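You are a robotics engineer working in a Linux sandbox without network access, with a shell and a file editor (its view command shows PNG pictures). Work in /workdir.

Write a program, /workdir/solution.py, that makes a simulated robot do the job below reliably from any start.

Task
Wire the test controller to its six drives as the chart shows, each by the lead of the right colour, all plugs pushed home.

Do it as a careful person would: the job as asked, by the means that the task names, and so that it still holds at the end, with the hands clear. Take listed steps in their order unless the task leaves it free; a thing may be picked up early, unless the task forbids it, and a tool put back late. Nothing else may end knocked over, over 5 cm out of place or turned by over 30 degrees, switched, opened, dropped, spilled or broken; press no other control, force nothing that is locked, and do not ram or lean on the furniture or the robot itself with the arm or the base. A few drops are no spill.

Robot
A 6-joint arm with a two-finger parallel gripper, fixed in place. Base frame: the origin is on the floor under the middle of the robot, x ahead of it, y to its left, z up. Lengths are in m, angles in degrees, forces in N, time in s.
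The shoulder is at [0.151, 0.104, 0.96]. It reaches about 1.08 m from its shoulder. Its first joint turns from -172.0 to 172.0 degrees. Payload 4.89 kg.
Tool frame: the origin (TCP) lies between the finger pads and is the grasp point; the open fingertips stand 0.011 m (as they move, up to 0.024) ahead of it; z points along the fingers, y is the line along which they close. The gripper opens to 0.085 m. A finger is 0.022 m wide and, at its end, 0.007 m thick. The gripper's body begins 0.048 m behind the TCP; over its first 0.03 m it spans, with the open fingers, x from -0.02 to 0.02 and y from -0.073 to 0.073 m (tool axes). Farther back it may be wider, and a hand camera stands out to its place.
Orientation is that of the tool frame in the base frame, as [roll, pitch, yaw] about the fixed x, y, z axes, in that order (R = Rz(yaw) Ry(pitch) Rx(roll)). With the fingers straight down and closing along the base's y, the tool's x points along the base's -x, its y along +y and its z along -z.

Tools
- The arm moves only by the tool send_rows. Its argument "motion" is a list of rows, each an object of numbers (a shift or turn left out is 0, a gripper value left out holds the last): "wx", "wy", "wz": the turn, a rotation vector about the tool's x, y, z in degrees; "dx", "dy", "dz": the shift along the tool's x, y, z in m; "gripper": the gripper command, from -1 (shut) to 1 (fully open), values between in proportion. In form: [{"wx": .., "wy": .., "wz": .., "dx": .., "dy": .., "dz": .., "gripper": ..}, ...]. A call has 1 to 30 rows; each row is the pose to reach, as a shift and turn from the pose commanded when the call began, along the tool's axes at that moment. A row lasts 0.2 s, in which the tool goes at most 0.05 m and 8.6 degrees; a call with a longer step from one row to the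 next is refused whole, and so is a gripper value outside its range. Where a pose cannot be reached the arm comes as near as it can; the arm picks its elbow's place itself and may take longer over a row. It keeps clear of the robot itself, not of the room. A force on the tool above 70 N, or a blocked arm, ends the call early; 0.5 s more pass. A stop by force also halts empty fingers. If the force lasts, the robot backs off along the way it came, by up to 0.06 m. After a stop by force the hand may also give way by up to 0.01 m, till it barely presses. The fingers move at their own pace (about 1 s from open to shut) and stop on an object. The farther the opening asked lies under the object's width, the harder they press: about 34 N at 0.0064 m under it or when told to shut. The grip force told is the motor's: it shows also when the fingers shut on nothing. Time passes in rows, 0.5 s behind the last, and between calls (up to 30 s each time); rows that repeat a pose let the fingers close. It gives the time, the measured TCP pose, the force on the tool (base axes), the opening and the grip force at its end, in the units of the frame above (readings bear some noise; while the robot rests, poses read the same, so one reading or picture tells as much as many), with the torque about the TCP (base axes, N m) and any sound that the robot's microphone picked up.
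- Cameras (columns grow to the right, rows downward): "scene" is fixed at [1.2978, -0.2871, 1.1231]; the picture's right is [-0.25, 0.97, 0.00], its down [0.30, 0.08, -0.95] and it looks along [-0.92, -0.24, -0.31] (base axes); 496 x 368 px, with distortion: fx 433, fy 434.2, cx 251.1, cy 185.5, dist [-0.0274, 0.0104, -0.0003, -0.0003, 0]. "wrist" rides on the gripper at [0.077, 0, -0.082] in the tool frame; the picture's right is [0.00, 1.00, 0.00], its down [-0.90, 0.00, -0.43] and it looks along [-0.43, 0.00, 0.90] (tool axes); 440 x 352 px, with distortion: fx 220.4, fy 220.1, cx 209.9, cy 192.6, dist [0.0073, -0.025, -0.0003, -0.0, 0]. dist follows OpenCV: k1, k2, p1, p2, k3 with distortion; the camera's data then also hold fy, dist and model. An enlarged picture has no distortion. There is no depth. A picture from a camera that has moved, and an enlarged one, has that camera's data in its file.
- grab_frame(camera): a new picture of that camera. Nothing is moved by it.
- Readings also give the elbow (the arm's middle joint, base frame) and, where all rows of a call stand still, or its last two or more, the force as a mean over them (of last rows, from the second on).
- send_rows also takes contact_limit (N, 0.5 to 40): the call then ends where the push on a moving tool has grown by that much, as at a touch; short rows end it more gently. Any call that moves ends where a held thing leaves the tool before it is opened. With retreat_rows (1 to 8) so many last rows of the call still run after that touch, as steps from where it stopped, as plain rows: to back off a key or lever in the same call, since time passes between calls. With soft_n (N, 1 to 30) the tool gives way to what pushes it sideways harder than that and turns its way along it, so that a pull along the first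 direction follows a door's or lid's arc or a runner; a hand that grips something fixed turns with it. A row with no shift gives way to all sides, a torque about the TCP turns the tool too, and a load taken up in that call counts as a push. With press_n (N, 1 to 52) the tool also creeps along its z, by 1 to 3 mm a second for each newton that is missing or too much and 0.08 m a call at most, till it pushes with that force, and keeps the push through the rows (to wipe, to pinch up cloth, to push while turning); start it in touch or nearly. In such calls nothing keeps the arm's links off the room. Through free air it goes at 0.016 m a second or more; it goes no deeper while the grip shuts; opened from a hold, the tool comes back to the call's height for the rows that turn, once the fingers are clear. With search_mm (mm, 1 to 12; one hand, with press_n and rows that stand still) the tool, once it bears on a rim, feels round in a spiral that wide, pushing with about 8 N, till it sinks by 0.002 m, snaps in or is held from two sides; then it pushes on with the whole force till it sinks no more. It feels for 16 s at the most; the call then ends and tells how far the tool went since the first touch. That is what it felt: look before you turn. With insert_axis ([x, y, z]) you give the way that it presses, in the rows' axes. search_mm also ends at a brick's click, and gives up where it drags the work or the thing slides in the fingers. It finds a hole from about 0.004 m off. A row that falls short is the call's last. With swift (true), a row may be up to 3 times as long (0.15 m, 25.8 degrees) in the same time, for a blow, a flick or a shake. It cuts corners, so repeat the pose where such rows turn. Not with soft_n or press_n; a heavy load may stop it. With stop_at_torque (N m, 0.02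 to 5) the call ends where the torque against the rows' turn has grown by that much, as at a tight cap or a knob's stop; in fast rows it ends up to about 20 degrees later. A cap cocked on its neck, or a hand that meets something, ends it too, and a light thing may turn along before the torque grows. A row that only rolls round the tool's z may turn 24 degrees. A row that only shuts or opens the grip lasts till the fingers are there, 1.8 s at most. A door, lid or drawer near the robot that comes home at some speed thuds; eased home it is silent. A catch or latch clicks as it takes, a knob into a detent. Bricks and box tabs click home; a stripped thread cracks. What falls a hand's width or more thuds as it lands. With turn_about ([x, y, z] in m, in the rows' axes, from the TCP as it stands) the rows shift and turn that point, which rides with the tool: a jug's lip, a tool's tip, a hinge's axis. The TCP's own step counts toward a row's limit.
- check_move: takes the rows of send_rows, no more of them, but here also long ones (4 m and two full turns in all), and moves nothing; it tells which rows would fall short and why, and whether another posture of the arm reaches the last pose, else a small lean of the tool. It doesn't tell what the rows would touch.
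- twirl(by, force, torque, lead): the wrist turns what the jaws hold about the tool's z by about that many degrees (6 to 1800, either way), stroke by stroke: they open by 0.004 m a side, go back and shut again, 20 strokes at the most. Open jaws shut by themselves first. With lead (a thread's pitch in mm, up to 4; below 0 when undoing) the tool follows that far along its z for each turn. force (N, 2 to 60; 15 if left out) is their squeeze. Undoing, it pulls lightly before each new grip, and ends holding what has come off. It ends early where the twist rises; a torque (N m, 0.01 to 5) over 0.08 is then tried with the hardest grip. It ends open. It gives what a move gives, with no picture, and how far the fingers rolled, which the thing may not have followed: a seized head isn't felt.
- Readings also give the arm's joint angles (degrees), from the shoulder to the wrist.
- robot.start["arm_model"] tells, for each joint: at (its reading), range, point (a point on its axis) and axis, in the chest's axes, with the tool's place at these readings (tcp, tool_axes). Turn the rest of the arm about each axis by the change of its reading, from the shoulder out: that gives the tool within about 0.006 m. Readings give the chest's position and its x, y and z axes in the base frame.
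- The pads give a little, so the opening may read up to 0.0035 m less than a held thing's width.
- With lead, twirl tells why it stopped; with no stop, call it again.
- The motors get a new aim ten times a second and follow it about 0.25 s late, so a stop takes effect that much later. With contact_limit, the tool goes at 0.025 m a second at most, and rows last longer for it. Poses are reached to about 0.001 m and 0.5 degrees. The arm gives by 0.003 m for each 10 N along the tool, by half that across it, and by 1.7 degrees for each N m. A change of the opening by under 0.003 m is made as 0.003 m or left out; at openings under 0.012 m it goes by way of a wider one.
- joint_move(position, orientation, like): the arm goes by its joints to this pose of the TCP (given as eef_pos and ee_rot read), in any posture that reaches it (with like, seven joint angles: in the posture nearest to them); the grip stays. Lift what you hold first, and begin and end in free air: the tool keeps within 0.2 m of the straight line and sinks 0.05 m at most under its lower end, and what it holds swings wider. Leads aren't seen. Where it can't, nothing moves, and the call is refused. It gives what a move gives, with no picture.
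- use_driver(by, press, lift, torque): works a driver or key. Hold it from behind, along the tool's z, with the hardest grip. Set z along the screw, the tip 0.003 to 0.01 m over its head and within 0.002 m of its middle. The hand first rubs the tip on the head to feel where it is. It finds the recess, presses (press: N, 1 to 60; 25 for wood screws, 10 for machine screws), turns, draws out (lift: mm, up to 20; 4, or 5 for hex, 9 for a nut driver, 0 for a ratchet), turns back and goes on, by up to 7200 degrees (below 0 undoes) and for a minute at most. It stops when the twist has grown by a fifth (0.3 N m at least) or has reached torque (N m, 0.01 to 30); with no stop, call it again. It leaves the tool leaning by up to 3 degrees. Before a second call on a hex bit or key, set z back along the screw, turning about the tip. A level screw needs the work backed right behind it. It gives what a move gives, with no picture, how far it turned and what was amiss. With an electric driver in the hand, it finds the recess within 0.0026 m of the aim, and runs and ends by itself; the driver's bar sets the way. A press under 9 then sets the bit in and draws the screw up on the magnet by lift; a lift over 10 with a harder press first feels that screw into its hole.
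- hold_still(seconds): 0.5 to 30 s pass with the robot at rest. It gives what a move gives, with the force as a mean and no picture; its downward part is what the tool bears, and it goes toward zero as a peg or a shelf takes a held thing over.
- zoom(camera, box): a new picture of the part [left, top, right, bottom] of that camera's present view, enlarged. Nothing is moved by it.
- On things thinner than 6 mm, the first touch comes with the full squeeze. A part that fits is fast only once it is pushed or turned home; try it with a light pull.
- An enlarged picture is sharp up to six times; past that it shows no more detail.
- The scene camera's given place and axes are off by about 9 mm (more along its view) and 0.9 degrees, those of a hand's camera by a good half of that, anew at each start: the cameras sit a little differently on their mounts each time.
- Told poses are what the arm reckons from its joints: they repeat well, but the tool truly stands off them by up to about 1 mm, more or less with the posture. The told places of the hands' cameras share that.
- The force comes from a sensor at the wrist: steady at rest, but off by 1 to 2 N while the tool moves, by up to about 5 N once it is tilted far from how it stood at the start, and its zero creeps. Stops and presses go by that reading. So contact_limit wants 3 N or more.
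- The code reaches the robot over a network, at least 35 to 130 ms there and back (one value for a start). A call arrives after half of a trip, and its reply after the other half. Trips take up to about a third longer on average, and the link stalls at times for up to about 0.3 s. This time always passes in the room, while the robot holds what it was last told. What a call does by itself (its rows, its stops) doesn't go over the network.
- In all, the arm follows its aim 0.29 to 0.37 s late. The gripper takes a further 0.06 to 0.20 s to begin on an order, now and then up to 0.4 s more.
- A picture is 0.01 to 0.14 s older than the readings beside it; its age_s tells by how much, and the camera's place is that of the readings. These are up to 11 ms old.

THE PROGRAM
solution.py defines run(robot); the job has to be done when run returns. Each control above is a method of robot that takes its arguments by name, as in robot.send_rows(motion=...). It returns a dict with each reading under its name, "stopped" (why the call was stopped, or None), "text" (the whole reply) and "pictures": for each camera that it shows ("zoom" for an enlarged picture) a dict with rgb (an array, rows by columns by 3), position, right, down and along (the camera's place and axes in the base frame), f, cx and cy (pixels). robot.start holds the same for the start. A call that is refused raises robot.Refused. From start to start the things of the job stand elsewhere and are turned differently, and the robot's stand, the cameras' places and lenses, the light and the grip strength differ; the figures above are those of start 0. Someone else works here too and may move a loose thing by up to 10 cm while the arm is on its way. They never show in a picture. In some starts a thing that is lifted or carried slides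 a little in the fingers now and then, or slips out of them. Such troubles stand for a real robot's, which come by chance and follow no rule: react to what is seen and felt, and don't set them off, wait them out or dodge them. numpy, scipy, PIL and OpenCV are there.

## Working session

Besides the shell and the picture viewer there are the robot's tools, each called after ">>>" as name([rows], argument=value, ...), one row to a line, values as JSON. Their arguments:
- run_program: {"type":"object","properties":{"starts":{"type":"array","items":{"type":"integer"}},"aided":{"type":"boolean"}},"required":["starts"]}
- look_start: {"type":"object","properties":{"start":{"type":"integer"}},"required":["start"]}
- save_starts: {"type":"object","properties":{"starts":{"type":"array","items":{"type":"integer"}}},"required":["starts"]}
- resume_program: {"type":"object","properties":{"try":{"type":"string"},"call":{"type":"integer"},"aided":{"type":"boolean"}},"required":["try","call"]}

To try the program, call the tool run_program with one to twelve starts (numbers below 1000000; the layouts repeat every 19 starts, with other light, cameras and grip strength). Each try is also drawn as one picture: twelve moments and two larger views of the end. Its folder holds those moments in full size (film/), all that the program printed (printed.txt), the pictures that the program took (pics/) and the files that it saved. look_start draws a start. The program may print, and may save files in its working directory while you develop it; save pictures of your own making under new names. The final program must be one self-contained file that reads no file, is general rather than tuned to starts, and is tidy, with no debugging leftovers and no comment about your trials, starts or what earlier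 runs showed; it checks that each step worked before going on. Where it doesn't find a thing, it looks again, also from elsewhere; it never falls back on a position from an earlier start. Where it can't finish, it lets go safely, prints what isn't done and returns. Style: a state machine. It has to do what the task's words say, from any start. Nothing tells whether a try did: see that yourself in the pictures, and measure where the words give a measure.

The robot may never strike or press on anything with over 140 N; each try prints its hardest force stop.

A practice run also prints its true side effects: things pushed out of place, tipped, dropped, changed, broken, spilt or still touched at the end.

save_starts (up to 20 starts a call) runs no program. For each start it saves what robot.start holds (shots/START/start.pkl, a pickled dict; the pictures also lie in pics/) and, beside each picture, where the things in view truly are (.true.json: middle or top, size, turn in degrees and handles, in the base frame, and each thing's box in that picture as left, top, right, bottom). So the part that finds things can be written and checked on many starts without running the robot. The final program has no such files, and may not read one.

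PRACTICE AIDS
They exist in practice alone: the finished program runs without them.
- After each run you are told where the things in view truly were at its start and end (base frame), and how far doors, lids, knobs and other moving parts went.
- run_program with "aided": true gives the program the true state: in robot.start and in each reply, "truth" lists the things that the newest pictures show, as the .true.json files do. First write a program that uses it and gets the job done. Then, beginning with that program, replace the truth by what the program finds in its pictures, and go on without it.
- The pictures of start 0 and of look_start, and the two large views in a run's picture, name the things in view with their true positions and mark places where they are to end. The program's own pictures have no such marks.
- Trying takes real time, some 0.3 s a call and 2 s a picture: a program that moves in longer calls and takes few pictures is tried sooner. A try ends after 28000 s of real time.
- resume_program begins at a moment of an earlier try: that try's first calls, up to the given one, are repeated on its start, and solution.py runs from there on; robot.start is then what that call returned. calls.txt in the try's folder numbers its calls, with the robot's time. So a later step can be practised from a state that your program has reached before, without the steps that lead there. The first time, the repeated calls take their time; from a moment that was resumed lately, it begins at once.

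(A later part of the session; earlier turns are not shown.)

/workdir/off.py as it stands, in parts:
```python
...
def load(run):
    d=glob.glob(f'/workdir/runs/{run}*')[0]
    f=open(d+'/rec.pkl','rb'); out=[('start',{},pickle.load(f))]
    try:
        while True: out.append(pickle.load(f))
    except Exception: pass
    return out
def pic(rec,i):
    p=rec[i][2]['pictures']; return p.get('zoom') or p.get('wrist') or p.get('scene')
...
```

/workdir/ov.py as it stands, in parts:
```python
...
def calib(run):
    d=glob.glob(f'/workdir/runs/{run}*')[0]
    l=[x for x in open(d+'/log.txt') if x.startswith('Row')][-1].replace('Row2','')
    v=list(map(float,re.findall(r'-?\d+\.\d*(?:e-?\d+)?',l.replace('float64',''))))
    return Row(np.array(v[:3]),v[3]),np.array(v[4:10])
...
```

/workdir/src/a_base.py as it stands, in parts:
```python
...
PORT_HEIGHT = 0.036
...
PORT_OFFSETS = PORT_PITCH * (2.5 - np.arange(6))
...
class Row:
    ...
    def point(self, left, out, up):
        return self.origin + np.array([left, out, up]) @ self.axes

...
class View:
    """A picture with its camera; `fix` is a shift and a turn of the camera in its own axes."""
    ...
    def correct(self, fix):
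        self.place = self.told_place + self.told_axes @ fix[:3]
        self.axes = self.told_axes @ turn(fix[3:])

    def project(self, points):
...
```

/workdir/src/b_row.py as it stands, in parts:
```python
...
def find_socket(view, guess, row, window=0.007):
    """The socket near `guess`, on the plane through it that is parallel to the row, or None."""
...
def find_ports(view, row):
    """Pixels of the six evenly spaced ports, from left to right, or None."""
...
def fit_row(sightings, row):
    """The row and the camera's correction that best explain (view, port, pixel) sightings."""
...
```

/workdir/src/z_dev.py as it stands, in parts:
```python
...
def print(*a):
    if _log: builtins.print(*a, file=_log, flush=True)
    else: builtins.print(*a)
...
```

```bash
cd /workdir && cat src/b_row.py && cat hv.py && cat ov.py
```

```text
# ------------------------------------------------------------------- controller and sockets

def busy_point(scene):
    """Roughly where the scene camera sees the reds and purples of the leads and the chart."""
    hsv = cv2.cvtColor(cv2.GaussianBlur(scene.rgb, (0, 0), 0.8), cv2.COLOR_RGB2HSV)
    vivid = (hsv[..., 1] > 110) & (hsv[..., 2] > 90) & ((hsv[..., 0] < 7) | (hsv[..., 0] > 125))
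    pixels = np.argwhere(vivid)[:, ::-1]
    pixels = np.vstack([pixels, scene.centre])
    pixels = pixels[scene.rays(pixels)[:, 2] < -0.05]
    if not len(pixels):
        return None
    points = scene.on_plane(pixels, UP * (USUAL_BENCH_HEIGHT + 0.02), UP)
    points = points[np.linalg.norm(points[:, :2], axis=1) < 1.15]
    return np.median(points, axis=0) if len(points) else None


def spot_controller(view, robot_place):
    """The row that a look from above suggests, or None: a blue stripe behind light lettering, between dark drives."""
    step = 0.005
    middle = view.on_plane(view.centre, UP * (USUAL_BENCH_HEIGHT + BOX_HEIGHT), UP)
    rgb = cv2.GaussianBlur(view.rgb, (0, 0), 1.0).astype(np.float32) + 10
    tones = np.dstack([np.clip(np.log(rgb[..., 2] / rgb[..., 0]), 0, 0.7) * (rgb[..., 2] > 90), np.log(grey(rgb))])

    def band(image, left, back, width, depth):
        mean = cv2.blur(image, (round(width / step) | 1, round(depth / step) | 1))
        return np.roll(mean, (-round(back / step), -round(left / step)), axis=(0, 1))

    best, best_score = None, 0.035
    for heading in heading_of(middle - robot_place) + np.arange(-90, 91, 3):
        grid = patch(middle, level(heading + 90), level(heading), 0.7, 0.7, step)
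        image, seen = view.sample(grid, tones)
        stripe, lettering = band(image, 0, 0.07, 0.27, 0.03), band(image, 0, 0.025, 0.27, 0.04)
        bench = band(image, 0, -0.1, 0.4, 0.08)
        drives = np.maximum(*(band(image, left, 0.04, 0.16, 0.06) for left in (0.23, -0.23)))
        in_view = band(np.float32(seen), 0, 0.045, 0.36, 0.09) > 0.97
        faces_robot = (grid - robot_place) @ level(heading) > 0.1
        scores = (np.maximum(stripe - lettering, 0)[..., 0] * np.clip((bench - lettering)[..., 0] / 0.12, 0, 1)
                  * np.clip((lettering - drives)[..., 1], 0, 0.6) * in_view * faces_robot)
        if scores.max() > best_score:
            best_score, best = scores.max(), Row(grid.reshape(-1, 3)[scores.argmax()] - BOX_HEIGHT * UP, heading)
    return best


def socket_scores(view, centre, row, half_width, half_height, step):
    """How well a dark hole in a light rim fits at each point of a piece of the sockets' plane."""
    reach = round(RIM_RADIUS / step) + 1
    radius = np.hypot(*np.mgrid[-reach:reach + 1, -reach:reach + 1]) * step
    rim = np.clip((radius - HOLE_RADIUS) / step + 0.5, 0, 1).astype(np.float32)
    used = np.float32(radius <= RIM_RADIUS)
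    grid = patch(centre, row.left, -UP, half_width + reach * step, half_height + reach * step, step)
    rgb, seen = view.sample(grid)
    light = np.sqrt(grey(rgb) + 4)
    template = (rim - np.average(rim, weights=used)) * used
    mean = cv2.filter2D(light, -1, used / used.sum())
    variance = np.maximum(cv2.filter2D(light * light, -1, used / used.sum()) - mean * mean, 0.02)
    scores = cv2.filter2D(light, -1, template) / np.sqrt(variance * used.sum() * (template ** 2).sum())
    scores *= cv2.erode(np.uint8(seen), disc(reach))
    return scores[reach:-reach, reach:-reach], grid[reach:-reach, reach:-reach]


def find_socket(view, guess, row, window=0.007):
    """The socket near `guess`, on the plane through it that is parallel to the row, or None."""
    step = 0.0002
    scores, grid = socket_scores(view, guess, row, window, window, step)
    i, j = np.unravel_index(scores.argmax(), scores.shape)
    if scores[i, j] < 0.55 or min(i, j) == 0 or max(i, j) == len(scores) - 1:
        return None

    def vertex(before, peak, after):
        return 0.5 * (before - after) / min(before - 2 * peak + after, -1e-9)

    return grid[i, j] + step * (vertex(*scores[i, j - 1:j + 2]) * row.left - vertex(*scores[i - 1:i + 2, j]) * UP)


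def socket_peaks(view, centre, row, half_width, half_height):
    scores, grid = socket_scores(view, centre, row, half_width, half_height, 0.0005)
    peaks = (scores == ndimage.maximum_filter(scores, 31)) & (scores > 0.6)
    return grid[peaks], scores[peaks]


def find_ports(view, row):
    """Pixels of the six evenly spaced ports, from left to right, or None."""
    points, scores = socket_peaks(view, row.point(0, 0, PORT_HEIGHT), row, 0.3, 0.04)
    best, best_score = None, 0.0
    for first in points:
        for last in points:
            if 4 * PORT_PITCH < (first - last) @ row.left < 6 * PORT_PITCH:
                misses = np.linalg.norm(np.linspace(first, last, 6)[:, None] - points, axis=2)
                nearest = misses.argmin(axis=1)
                if misses.min(axis=1).max() < 0.006 and scores[nearest].sum() > best_score:
                    best, best_score = points[nearest], scores[nearest].sum()
    return None if best is None else view.project(best)


def fit_row(sightings, row):
    """The row and the camera's correction that best explain (view, port, pixel) sightings."""
    def unpack(values):
        return Row(row.origin + values[:3], row.heading + np.degrees(values[3])), values[4:]

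    def misses(values):
        trial, fix = unpack(values)
        errors = [fix[:3] / 0.005 * 0.25, fix[3:] / 0.009 * 0.25]
        for view, ports, pixels in sightings:
            view.correct(fix)
            points = trial.point(0, 0, PORT_HEIGHT) + PORT_OFFSETS[ports, None] * trial.left
            errors.append(((view.project(points) - pixels) * 220.0 / view.focal).ravel())
        return np.concatenate(errors)

    result = least_squares(misses, np.zeros(10), loss="soft_l1", f_scale=0.5, x_scale=0.01)
    error = float(np.sqrt(np.mean(misses(result.x)[6:] ** 2)))
    return (*unpack(result.x), error)
from ov import *
ims=[];names=[]
for a in sys.argv[1:]:
    run,ids=a.split(':'); r=load(run)
    for i in map(int,ids.split(',')): ims.append(pic(r,i)['rgb'][::-1,::-1]); names.append(f'{run} {i}')
show(ims,3,1.1,names)
"""ov.py run [first last]: ortho views of every survey"""
from off import *
import re
def calib(run):
    d=glob.glob(f'/workdir/runs/{run}*')[0]
    l=[x for x in open(d+'/log.txt') if x.startswith('Row')][-1].replace('Row2','')
    v=list(map(float,re.findall(r'-?\d+\.\d*(?:e-?\d+)?',l.replace('float64',''))))
    return Row(np.array(v[:3]),v[3]),np.array(v[4:10])
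def surveys(run):
    d=glob.glob(f'/workdir/runs/{run}*')[0]; out=[]; on=False
    for l in open(d+'/log.txt'):
        if l.startswith('state'):
            on=l.split()[1]=='survey'
            if on: out.append([])
        m=re.match(r'   #(\d+) (zoom|grab)',l)
        if on and m: out[-1].append(int(m.group(1)))
    return [o for o in out if o]
def ortho(r,ids,row,fix,h=0.008,step=0.001):
    grid = patch(row.point(0, 0.14, h), -row.left, -row.inward, 0.47, 0.17, step)
    best=np.full(grid.shape[:2],-1e9); rgb=np.zeros(grid.shape,np.uint8)
    for i in ids:
        v=View(pic(r,i),fix); px=v.project(grid)
        m=np.minimum(px,np.array(v.rgb.shape[1::-1])-1-px).min(-1); u=m>best; best=np.maximum(m,best)
        rgb[u]=v.sample(grid)[0][u]
    return rgb
if __name__=='__main__':
    run=sys.argv[1]; r=load(run); row,fix=calib(run); S=surveys(run)
    sel=eval(sys.argv[2]) if len(sys.argv)>2 else range(len(S))
    S=[S[i] for i in sel]
    show([ortho(r,s[:2],row,fix) for s in S],3 if len(S)>4 else 2,0.55 if len(S)>4 else 0.85,[s[1] for s in S])
```

```bash
cd /workdir && python3 hv.py 026_start1032:4,6,8,10
```

```text
(no output)
```

View /workdir/tmp/v.png

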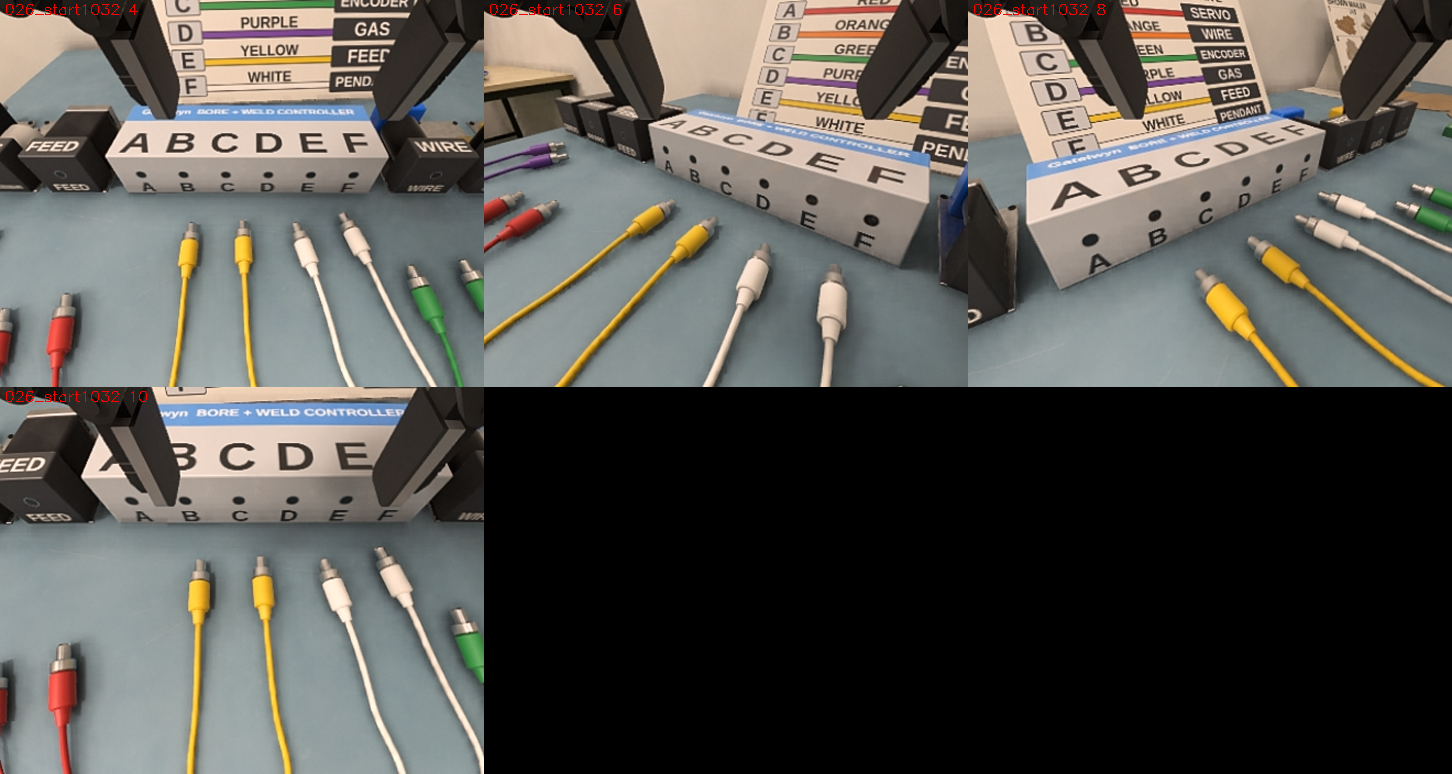

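```bash
cd /workdir && cat off.py && sed -n 1,344p src/a_base.py
```

```text
import pickle, glob, os, sys

SRC=sorted(f for f in glob.glob('/workdir/src/[a-s]_*.py'))
for _f in SRC: exec(compile(open(_f).read(),_f,'exec'))
np.set_printoptions(precision=4,suppress=True,linewidth=200)
def load(run):
    d=glob.glob(f'/workdir/runs/{run}*')[0]
    f=open(d+'/rec.pkl','rb'); out=[('start',{},pickle.load(f))]
    try:
        while True: out.append(pickle.load(f))
    except Exception: pass
    return out
def pic(rec,i):
    p=rec[i][2]['pictures']; return p.get('zoom') or p.get('wrist') or p.get('scene')
def pics(rec): return [i for i in range(1,len(rec)) if isinstance(rec[i][2],dict) and rec[i][2].get('pictures')]
def show(ims,nc=4,sc=1.0,names=None,out='/workdir/tmp/v.png'):
    H=int(ims[0].shape[0]*sc); W=int(ims[0].shape[1]*sc); o=[]
    for k,i in enumerate(ims):
        if i.ndim==2: i=np.dstack([i]*3)
        i=cv2.resize(np.ascontiguousarray(np.clip(i,0,255).astype(np.uint8)[:,:,::-1]),(W,H),interpolation=cv2.INTER_CUBIC if sc>=1 else cv2.INTER_AREA)
        if names: cv2.putText(i,str(names[k]),(4,14),0,0.5,(0,0,255),1)
        o.append(i)
    while len(o)%nc: o.append(np.zeros_like(o[0]))
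    cv2.imwrite(out,np.vstack([np.hstack(o[i:i+nc]) for i in range(0,len(o),nc)]))
import json
def truth(layout):
    th={}
    for c in ['scene','wrist']:
        for t in json.load(open(f'/workdir/shots/{layout%19}/pics/000_{c}.true.json'))['things']:
            if 'plug' in t['name']: th[tuple(t['centre'])]=t
    return list(th.values())
def draw(view,plug,im=None,sc=1,col=(0,255,255)):
    if im is None: im=cv2.resize(view.rgb,None,fx=sc,fy=sc,interpolation=cv2.INTER_CUBIC)
    P,N=plug_outline(plug.centre,plug.axis,view.place)
    for u in (view.project(P)+0.5)*sc-0.5: cv2.circle(im,(int(round(u[0])),int(round(u[1]))),1,col,-1)
    return im
"""Wire the test controller to its six drives as the chart shows.

The hand camera finds the controller, is calibrated on its ports, and reads the chart and the
drives' names. Then, plug by plug, a state machine surveys the bench, picks a free plug, measures
it in the fingers, lines it up with its socket and pushes it home. At the end each plug is looked
at closely, and any that stands out is plugged in again.
"""
from collections import Counter
from dataclasses import dataclass
from itertools import permutations, product

import cv2
import numpy as np
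from scipy import ndimage
from scipy.optimize import least_squares, linear_sum_assignment
from scipy.spatial.transform import Rotation
from scipy.stats import theilslopes

UP = np.array([0.0, 0.0, 1.0])

# The equipment, in metres.
USUAL_BENCH_HEIGHT = 0.74   # only aims the first looks; the height is then measured
BOX_HEIGHT = 0.07
PORT_HEIGHT = 0.036
PORT_PITCH = 0.045
PORT_OFFSETS = PORT_PITCH * (2.5 - np.arange(6))
HOLE_RADIUS = 0.0049
RIM_RADIUS = 0.0058

# The robot.
MAST_ANGLE = -107.5         # of the first joint; beyond it the arm meets the robot's own mast
FULL_OPENING = 0.085
FINGER_TIP = 0.0235         # how far the nearly shut fingertips stand ahead of the TCP
FINGER_HALF_WIDTH = 0.011
FINGER_THICKNESS = 0.007


# ---------------------------------------------------------------------------------- geometry

def unit(v):
    v = np.asarray(v, float)
    return v / np.linalg.norm(v, axis=-1, keepdims=True)


def wrap(degrees):
    return (degrees + 180.0) % 360.0 - 180.0


def turn(rotvec):
    return Rotation.from_rotvec(rotvec).as_matrix()


def level(heading):
    """The horizontal unit vector of a heading in degrees."""
    return np.array([np.cos(np.radians(heading)), np.sin(np.radians(heading)), 0.0])


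def heading_of(v):
    return float(np.degrees(np.arctan2(v[1], v[0])))


def hand_axes(heading, pitch=0.0, roll=0.0):
    """Tool axes with the camera facing `heading`; pitch swings the fingers ahead, roll to the left."""
    ahead = level(heading)
    upright = np.column_stack([-ahead, np.cross(UP, ahead), -UP])
    return upright @ turn([-np.radians(roll), 0, 0]) @ turn([0, -np.radians(pitch), 0])


def split_axes(axes):
    """Tool axes as a heading and the rotation vector that leans the upright hand."""
    hinge = np.cross(-UP, axes[:, 2])
    size = np.linalg.norm(hinge)
    lean = hinge / size * np.arctan2(size, -axes[2, 2]) if size > 1e-9 else np.zeros(3)
    return heading_of(-(turn(-lean) @ axes)[:, 0]), lean


@dataclass
class Row:
    """The plane of the sockets. Its origin is on the bench, under the middle of the ports."""
    origin: np.ndarray
    heading: float

    @property
    def inward(self):
        return level(self.heading)

    @property
    def left(self):
        return level(self.heading + 90.0)

    @property
    def axes(self):
        return np.array([self.left, -self.inward, UP])

    def point(self, left, out, up):
        return self.origin + np.array([left, out, up]) @ self.axes

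    def local(self, points):
        """Points as (to the left, out from the sockets, above the bench)."""
        return (np.asarray(points) - self.origin) @ self.axes.T


class View:
    """A picture with its camera; `fix` is a shift and a turn of the camera in its own axes."""

    def __init__(self, picture, fix=np.zeros(6)):
        self.rgb = np.asarray(picture["rgb"])
        self.told_place = np.array(picture["position"], float)
        told = np.column_stack([picture["right"], picture["down"], picture["along"]])
        self.told_axes = Rotation.from_matrix(told).as_matrix()
        self.focal = np.array([picture["f"], picture.get("fy", picture["f"])])
        self.centre = np.array([picture["cx"], picture["cy"]])
        self.dist = np.array(picture.get("dist", np.zeros(5)), float)
        self.correct(fix)

    def correct(self, fix):
        self.place = self.told_place + self.told_axes @ fix[:3]
        self.axes = self.told_axes @ turn(fix[3:])

    def project(self, points):
        local = (np.asarray(points) - self.place) @ self.axes
        depth = np.maximum(local[..., 2], 1e-3)
        x, y = local[..., 0] / depth, local[..., 1] / depth
        if self.dist.any():
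            k1, k2, p1, p2, k3 = self.dist
            r2 = np.minimum(x * x + y * y, 2.0)
            gain = 1 + r2 * (k1 + r2 * (k2 + r2 * k3))
            x, y = (x * gain + 2 * p1 * x * y + p2 * (r2 + 2 * x * x),
                    y * gain + 2 * p2 * x * y + p1 * (r2 + 2 * y * y))
        return np.stack([x, y], -1) * self.focal + self.centre

    def inside(self, pixels, margin=0.0):
        height, width = self.rgb.shape[:2]
        return np.all((pixels >= margin) & (pixels <= np.array([width, height]) - 1 - margin), axis=-1)

    def rays(self, pixels):
        pixels = np.asarray(pixels, float)
        flat = ((pixels - self.centre) / self.focal).reshape(-1, 1, 2)
        flat = cv2.undistortPoints(flat, np.eye(3), self.dist).reshape(pixels.shape)
        return unit(np.concatenate([flat, np.ones(pixels.shape[:-1] + (1,))], -1) @ self.axes.T)

    def on_plane(self, pixels, point, normal):
        rays = self.rays(pixels)
        return self.place + rays * ((point - self.place) @ normal / (rays @ normal))[..., None]

    def sample(self, points, image=None):
        """The picture (or an image of its size) at a grid of points, and where it has them in view."""
        pixels = self.project(points).astype(np.float32)
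        values = cv2.remap(self.rgb if image is None else image, pixels[..., 0], pixels[..., 1],
                           cv2.INTER_LINEAR, borderMode=cv2.BORDER_REPLICATE)
        return values, self.inside(pixels)


def patch(centre, across, down, half_width, half_height, step):
    """A grid of points on a plane, with `centre` in its middle."""
    columns = np.arange(-round(half_width / step), round(half_width / step) + 1) * step
    rows = np.arange(-round(half_height / step), round(half_height / step) + 1) * step
    return centre + columns[None, :, None] * across + rows[:, None, None] * down


def grey(rgb):
    return cv2.cvtColor(rgb, cv2.COLOR_RGB2GRAY).astype(np.float32)


def disc(radius):
    return cv2.getStructuringElement(cv2.MORPH_ELLIPSE, (2 * radius + 1, 2 * radius + 1))


# --------------------------------------------------------------------------------------- arm

class Trouble(Exception):
    """A step didn't work as it should."""


class Arm:
    """Motion in the base frame, reach, and the hand camera."""

    JOINTS = [0, 1, 3, 4, 5, 6]

    def __init__(self, robot):
        self.robot = robot
        self.sounds = []
        self.fix = np.zeros(6)
        self.note(robot.start)
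        model = robot.start["arm_model"]
        chest, chest_axes = np.array(robot.start["chest position"]), np.array(robot.start["chest axes"])
        self.home = np.radians(model["at"])[self.JOINTS]
        self.limits = np.radians(model["range"])[self.JOINTS]
        self.limits[0, 0] = np.radians(MAST_ANGLE)
        self.pivots = chest + np.array(model["point"])[self.JOINTS] @ chest_axes
        self.hinges = unit(np.array(model["axis"])[self.JOINTS] @ chest_axes)
        self.home_place, self.home_axes = self.place, self.axes
        self.wrist = robot.start["pictures"]["wrist"]
        first = View(self.wrist)
        self.mount_place = (first.told_place - self.place) @ self.axes
        self.mount_axes = self.axes.T @ first.told_axes

    def note(self, reply):
        self.reply = reply
        self.place = np.array(reply["eef_pos"], float)
        self.axes = Rotation.from_euler("xyz", reply["ee_rot"], degrees=True).as_matrix()
        self.joints = np.radians(reply["joint angles"])[self.JOINTS]
        self.force = np.array(reply.get("mean force", reply["ft_force"]), float)
        self.gap = float(reply["finger_gap"])
        self.sounds += [line for line in reply["text"].splitlines() if line.startswith("heard")]

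    def heard(self, word):
        return any(word in line for line in self.sounds)

    def solve(self, place, axes):
        """Joint angles for a pose in the arm's present posture, or None if it has none."""
        joints = self.joints.copy()
        swing = np.radians(wrap(self.azimuth(place) - self.azimuth(self.place)))
        joints[0] += swing
        joints[2] = np.clip(joints[2], 0.9, 2.0)
        joints[5] += swing - np.radians(wrap(split_axes(axes)[0] - split_axes(self.axes)[0]))
        for _ in range(30):
            rotation, shift, pivots, hinges = np.eye(3), np.zeros(3), [], []
            steps = turn(self.hinges * (joints - self.home)[:, None])
            for pivot, hinge, step in zip(self.pivots, self.hinges, steps):
                pivots.append(rotation @ pivot + shift)
                hinges.append(rotation @ hinge)
                rotation = rotation @ step
                shift = pivots[-1] - rotation @ pivot
            tcp = rotation @ self.home_place + shift
            twist = Rotation.from_matrix(axes @ (rotation @ self.home_axes).T).as_rotvec()
            error = np.r_[place - tcp, 0.3 * twist]
            if np.linalg.norm(error) < 5e-4:
                joints[5] = np.radians(wrap(np.degrees(joints[5])))
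                return joints
            jacobian = np.vstack([np.cross(hinges, tcp - np.array(pivots)).T, 0.3 * np.array(hinges).T])
            change = np.linalg.solve(jacobian.T @ jacobian + 1e-4 * np.eye(6), jacobian.T @ error)
            joints += change * min(1.0, 0.5 / np.abs(change).max())
            joints[2] = max(joints[2], 0.1)
        return None

    def reaches(self, place, axes):
        joints = self.solve(place, axes)
        if joints is None:
            return False
        spare = np.radians([2, 2, 14, 2, 2, 1.5])
        return bool(np.all((joints > self.limits[:, 0] + spare) & (joints < self.limits[:, 1] - 0.03)))

    def azimuth(self, place):
        return heading_of(place - self.pivots[0])

    def lean_to_reach(self, place, axes):
        """`axes`, leaned outward or away from the mast no more than it takes to reach `place`."""
        hinges = np.array([level(self.azimuth(place) - 97.0), level(self.azimuth(place) + 173.0)])
        for lean in sorted(product(range(0, 50, 4), range(0, 37, 4)), key=np.linalg.norm):
            leaned = turn(np.radians(lean) @ hinges) @ axes
            if self.reaches(place, leaned):
                return leaned
        return axes

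    def rows(self, motion, **options):
        self.note(self.robot.send_rows(motion=motion, **options))
        return self.reply["stopped"]

    def follow(self, poses, opening=None, **options):
        """Go through poses that are one row apart; tells why it stopped early, or None."""
        poses = list(poses)
        while poses:
            motion = []
            while poses and len(motion) < 30:
                twist = Rotation.from_matrix(self.axes.T @ poses[0][1]).as_rotvec(degrees=True)
                if motion and np.linalg.norm(twist) > 150:
                    break
                shift = (poses.pop(0)[0] - self.place) @ self.axes
                row = dict(zip(("dx", "dy", "dz", "wx", "wy", "wz"), map(float, np.r_[shift, twist])))
                if opening is not None:
                    row["gripper"] = grip_command(opening)
                motion.append(row)
            stopped = self.rows(motion, **options)
            if stopped:
                return stopped
        return None

    def path(self, goals, step):
        """Rows through the goals, turning the hand the way that its last joint allows."""
        place, (heading, lean) = self.place, split_axes(self.axes)
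        roll = np.degrees(self.joints[5])
        poses = []
        for goal, axes in goals:
            goal_heading, goal_lean = split_axes(axes)
            joints = self.solve(goal, axes)
            swing = wrap(self.azimuth(goal) - self.azimuth(place))
            spin = wrap(goal_heading - heading)
            goal_roll = wrap(roll + swing - spin) if joints is None else np.degrees(joints[5])
            spin -= 360.0 * round((goal_roll - (roll + swing - spin)) / 360.0)
            angle = np.hypot(spin, np.degrees(np.linalg.norm(goal_lean - lean)))
            count = int(np.ceil(max(np.linalg.norm(goal - place) / step, angle / 7.0, 1.0)))
            for share in np.arange(1, count + 1) / count:
                poses.append((place + share * (goal - place),
                              turn(lean + share * (goal_lean - lean)) @ hand_axes(heading + share * spin)))
            place, heading, lean, roll = goal, goal_heading, goal_lean, goal_roll
        return poses

    def move(self, *goals, step=0.04, opening=None):
        """Move through (place, axes) goals in free air and check the arrival."""
        for _ in range(2):
            poses = self.path(goals, step)
            stopped = self.follow(poses + poses[-1:], opening)
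            miss = np.linalg.norm(self.place - goals[-1][0])
            if not stopped and miss < 0.006:
                return
            if stopped or miss > 0.02:
                break
            goals = goals[-1:]
        raise Trouble(f"a move fell short ({stopped})")

    def feel(self, goal, limit, step=0.004, axes=None):
        """Move slowly toward `goal`; tells whether something pushed back by `limit` newtons."""
        poses = self.path([(goal, self.axes if axes is None else axes)], step)
        return self.follow(poses, contact_limit=limit) is not None

    def grip(self, opening):
        self.rows([{"gripper": grip_command(opening)}])

    def camera_pose(self, camera_place, axes):
        """The hand's pose that puts its camera at a place."""
        return camera_place - axes @ self.mount_place, axes

    def look(self, at=None, zoom=1.0):
        """A picture of the hand camera, enlarged round the point `at` if one is given."""
        if at is None:
            return self.take(self.robot.grab_frame(camera="wrist")["pictures"]["wrist"])
        axes = self.axes @ self.mount_axes
        now = dict(self.wrist, position=self.place + self.axes @ self.mount_place,
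                   right=axes[:, 0], down=axes[:, 1], along=axes[:, 2])
        full = np.array(self.wrist["rgb"].shape[1::-1], float)
        corner = np.clip(View(now, self.fix).project(at) - full / zoom / 2, 0, full - full / zoom)
        box = [int(v) for v in np.r_[corner, corner + full / zoom]]
        return self.take(self.robot.zoom(camera="wrist", box=box)["pictures"]["zoom"])

    def take(self, picture):
        view = View(picture, self.fix)
        self.axes = view.told_axes @ self.mount_axes.T
        self.place = view.told_place - self.axes @ self.mount_place
        return view


def grip_command(opening):
    return float(np.clip(2 * opening / FULL_OPENING - 1, -1, 1))
```

```bash
cd /workdir && cat > t40.py <<'EOF'
"""replay the calibration of recorded runs; per-sighting residuals"""
from ov import *
def first_calib(run):
    d=glob.glob(f'/workdir/runs/{run}*')[0]; ids=[]; st=None
    for l in open(d+'/log.txt'):
        if l.startswith('state'):
            if st=='calibrate': break
            st=l.split()[1]
        m=re.match(r'   #(\d+) (zoom|grab)',l)
        if m: ids.append(int(m.group(1)))
    return ids[-4:]
for run in sys.argv[1:]:
    r=load(run); ids=first_calib(run); row,_=calib(run)
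    v=View(pic(r,ids[0])); px=find_ports(v,row)
    S=[(v,np.arange(6),px)]; row,_,e=fit_row(S,row); fix=np.zeros(6)
    for i in ids[1:]:
        v=View(pic(r,i),fix)
        found=[find_socket(v,row.point(l,0,PORT_HEIGHT),row,0.013) for l in PORT_OFFSETS]
        ports=[k for k,p in enumerate(found) if p is not None]
        S.append((v,np.array(ports),v.project([found[k] for k in ports])))
        row,fix,e=fit_row(S,row)
    print(run,round(e,3),fix)
    for v,ports,px in S:
        v.correct(fix)
        print('   ',ports,np.linalg.norm(v.project(row.point(0,0,PORT_HEIGHT)+PORT_OFFSETS[ports,None]*row.left)-px,axis=1).round(2))
EOF
python3 t40.py 026_start1032 026_start1029 026_start1031; grep -h "^Row(" runs/02[2456]*/log.txt | awk '{print $NF}' | sort -n | awk '{printf "%.2f ", $1}'; echo; grep -c "state find_controller" runs/0[12]*/log.txt | grep -v ":1$"
```

```text
026_start1032 1.778 [ 0.0093 -0.0003  0.0117 -0.0034  0.0054 -0.0002]
    [0 1 2 3 4 5] [0.13 0.07 0.29 0.31 0.2  0.36]
    [0 1 2 3 4 5] [0.19 0.17 0.12 0.13 0.03 0.12]
    [0 1 2 3 4 5] [0.86 0.27 0.1  0.2  0.21 0.26]
    [0 1 2 3 4 5] [ 0.2   0.18  0.19  0.13  0.16 12.28]
026_start1029 0.067 [-0.0069  0.003   0.0023 -0.0099  0.0143  0.0072]
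    [0 1 2 3 4 5] [0.06 0.05 0.19 0.04 0.09 0.23]
    [0 1 2 3 4 5] [0.08 0.1  0.03 0.08 0.02 0.09]
    [0 1 2 3 4 5] [0.16 0.05 0.02 0.07 0.07 0.04]
    [1 2 3 4 5] [0.08 0.04 0.06 0.01 0.12]
026_start1031 0.183 [ 0.0027  0.0035  0.0035  0.0026 -0.0009 -0.0053]
    [0 1 2 3 4 5] [0.23 0.19 0.16 0.2  0.08 0.03]
    [0 1 2 3 4 5] [0.05 0.02 0.02 0.06 0.02 0.16]
    [0 1 2 3 4 5] [0.19 0.14 0.08 0.12 0.22 0.26]
    [0 1 2 3 4] [1.   0.21 0.02 0.14 0.28]
0.06 0.07 0.07 0.07 0.07 0.08 0.08 0.09 0.09 0.09 0.09 0.09 0.09 0.10 0.10 0.10 0.10 0.10 0.10 0.11 0.11 0.11 0.11 0.11 0.11 0.12 0.12 0.13 0.13 0.13 0.14 0.14 0.14 0.14 0.14 0.15 0.16 0.16 0.16 0.16 0.18 0.19 0.20 0.20 0.26 0.26 0.32 1.56 1.74 1.78 
runs/013_start7/log.txt:0
runs/014_start7/log.txt:0
runs/020_start501/log.txt:2
runs/023_start720/log.txt:0
runs/026_start1032/log.txt:3
```

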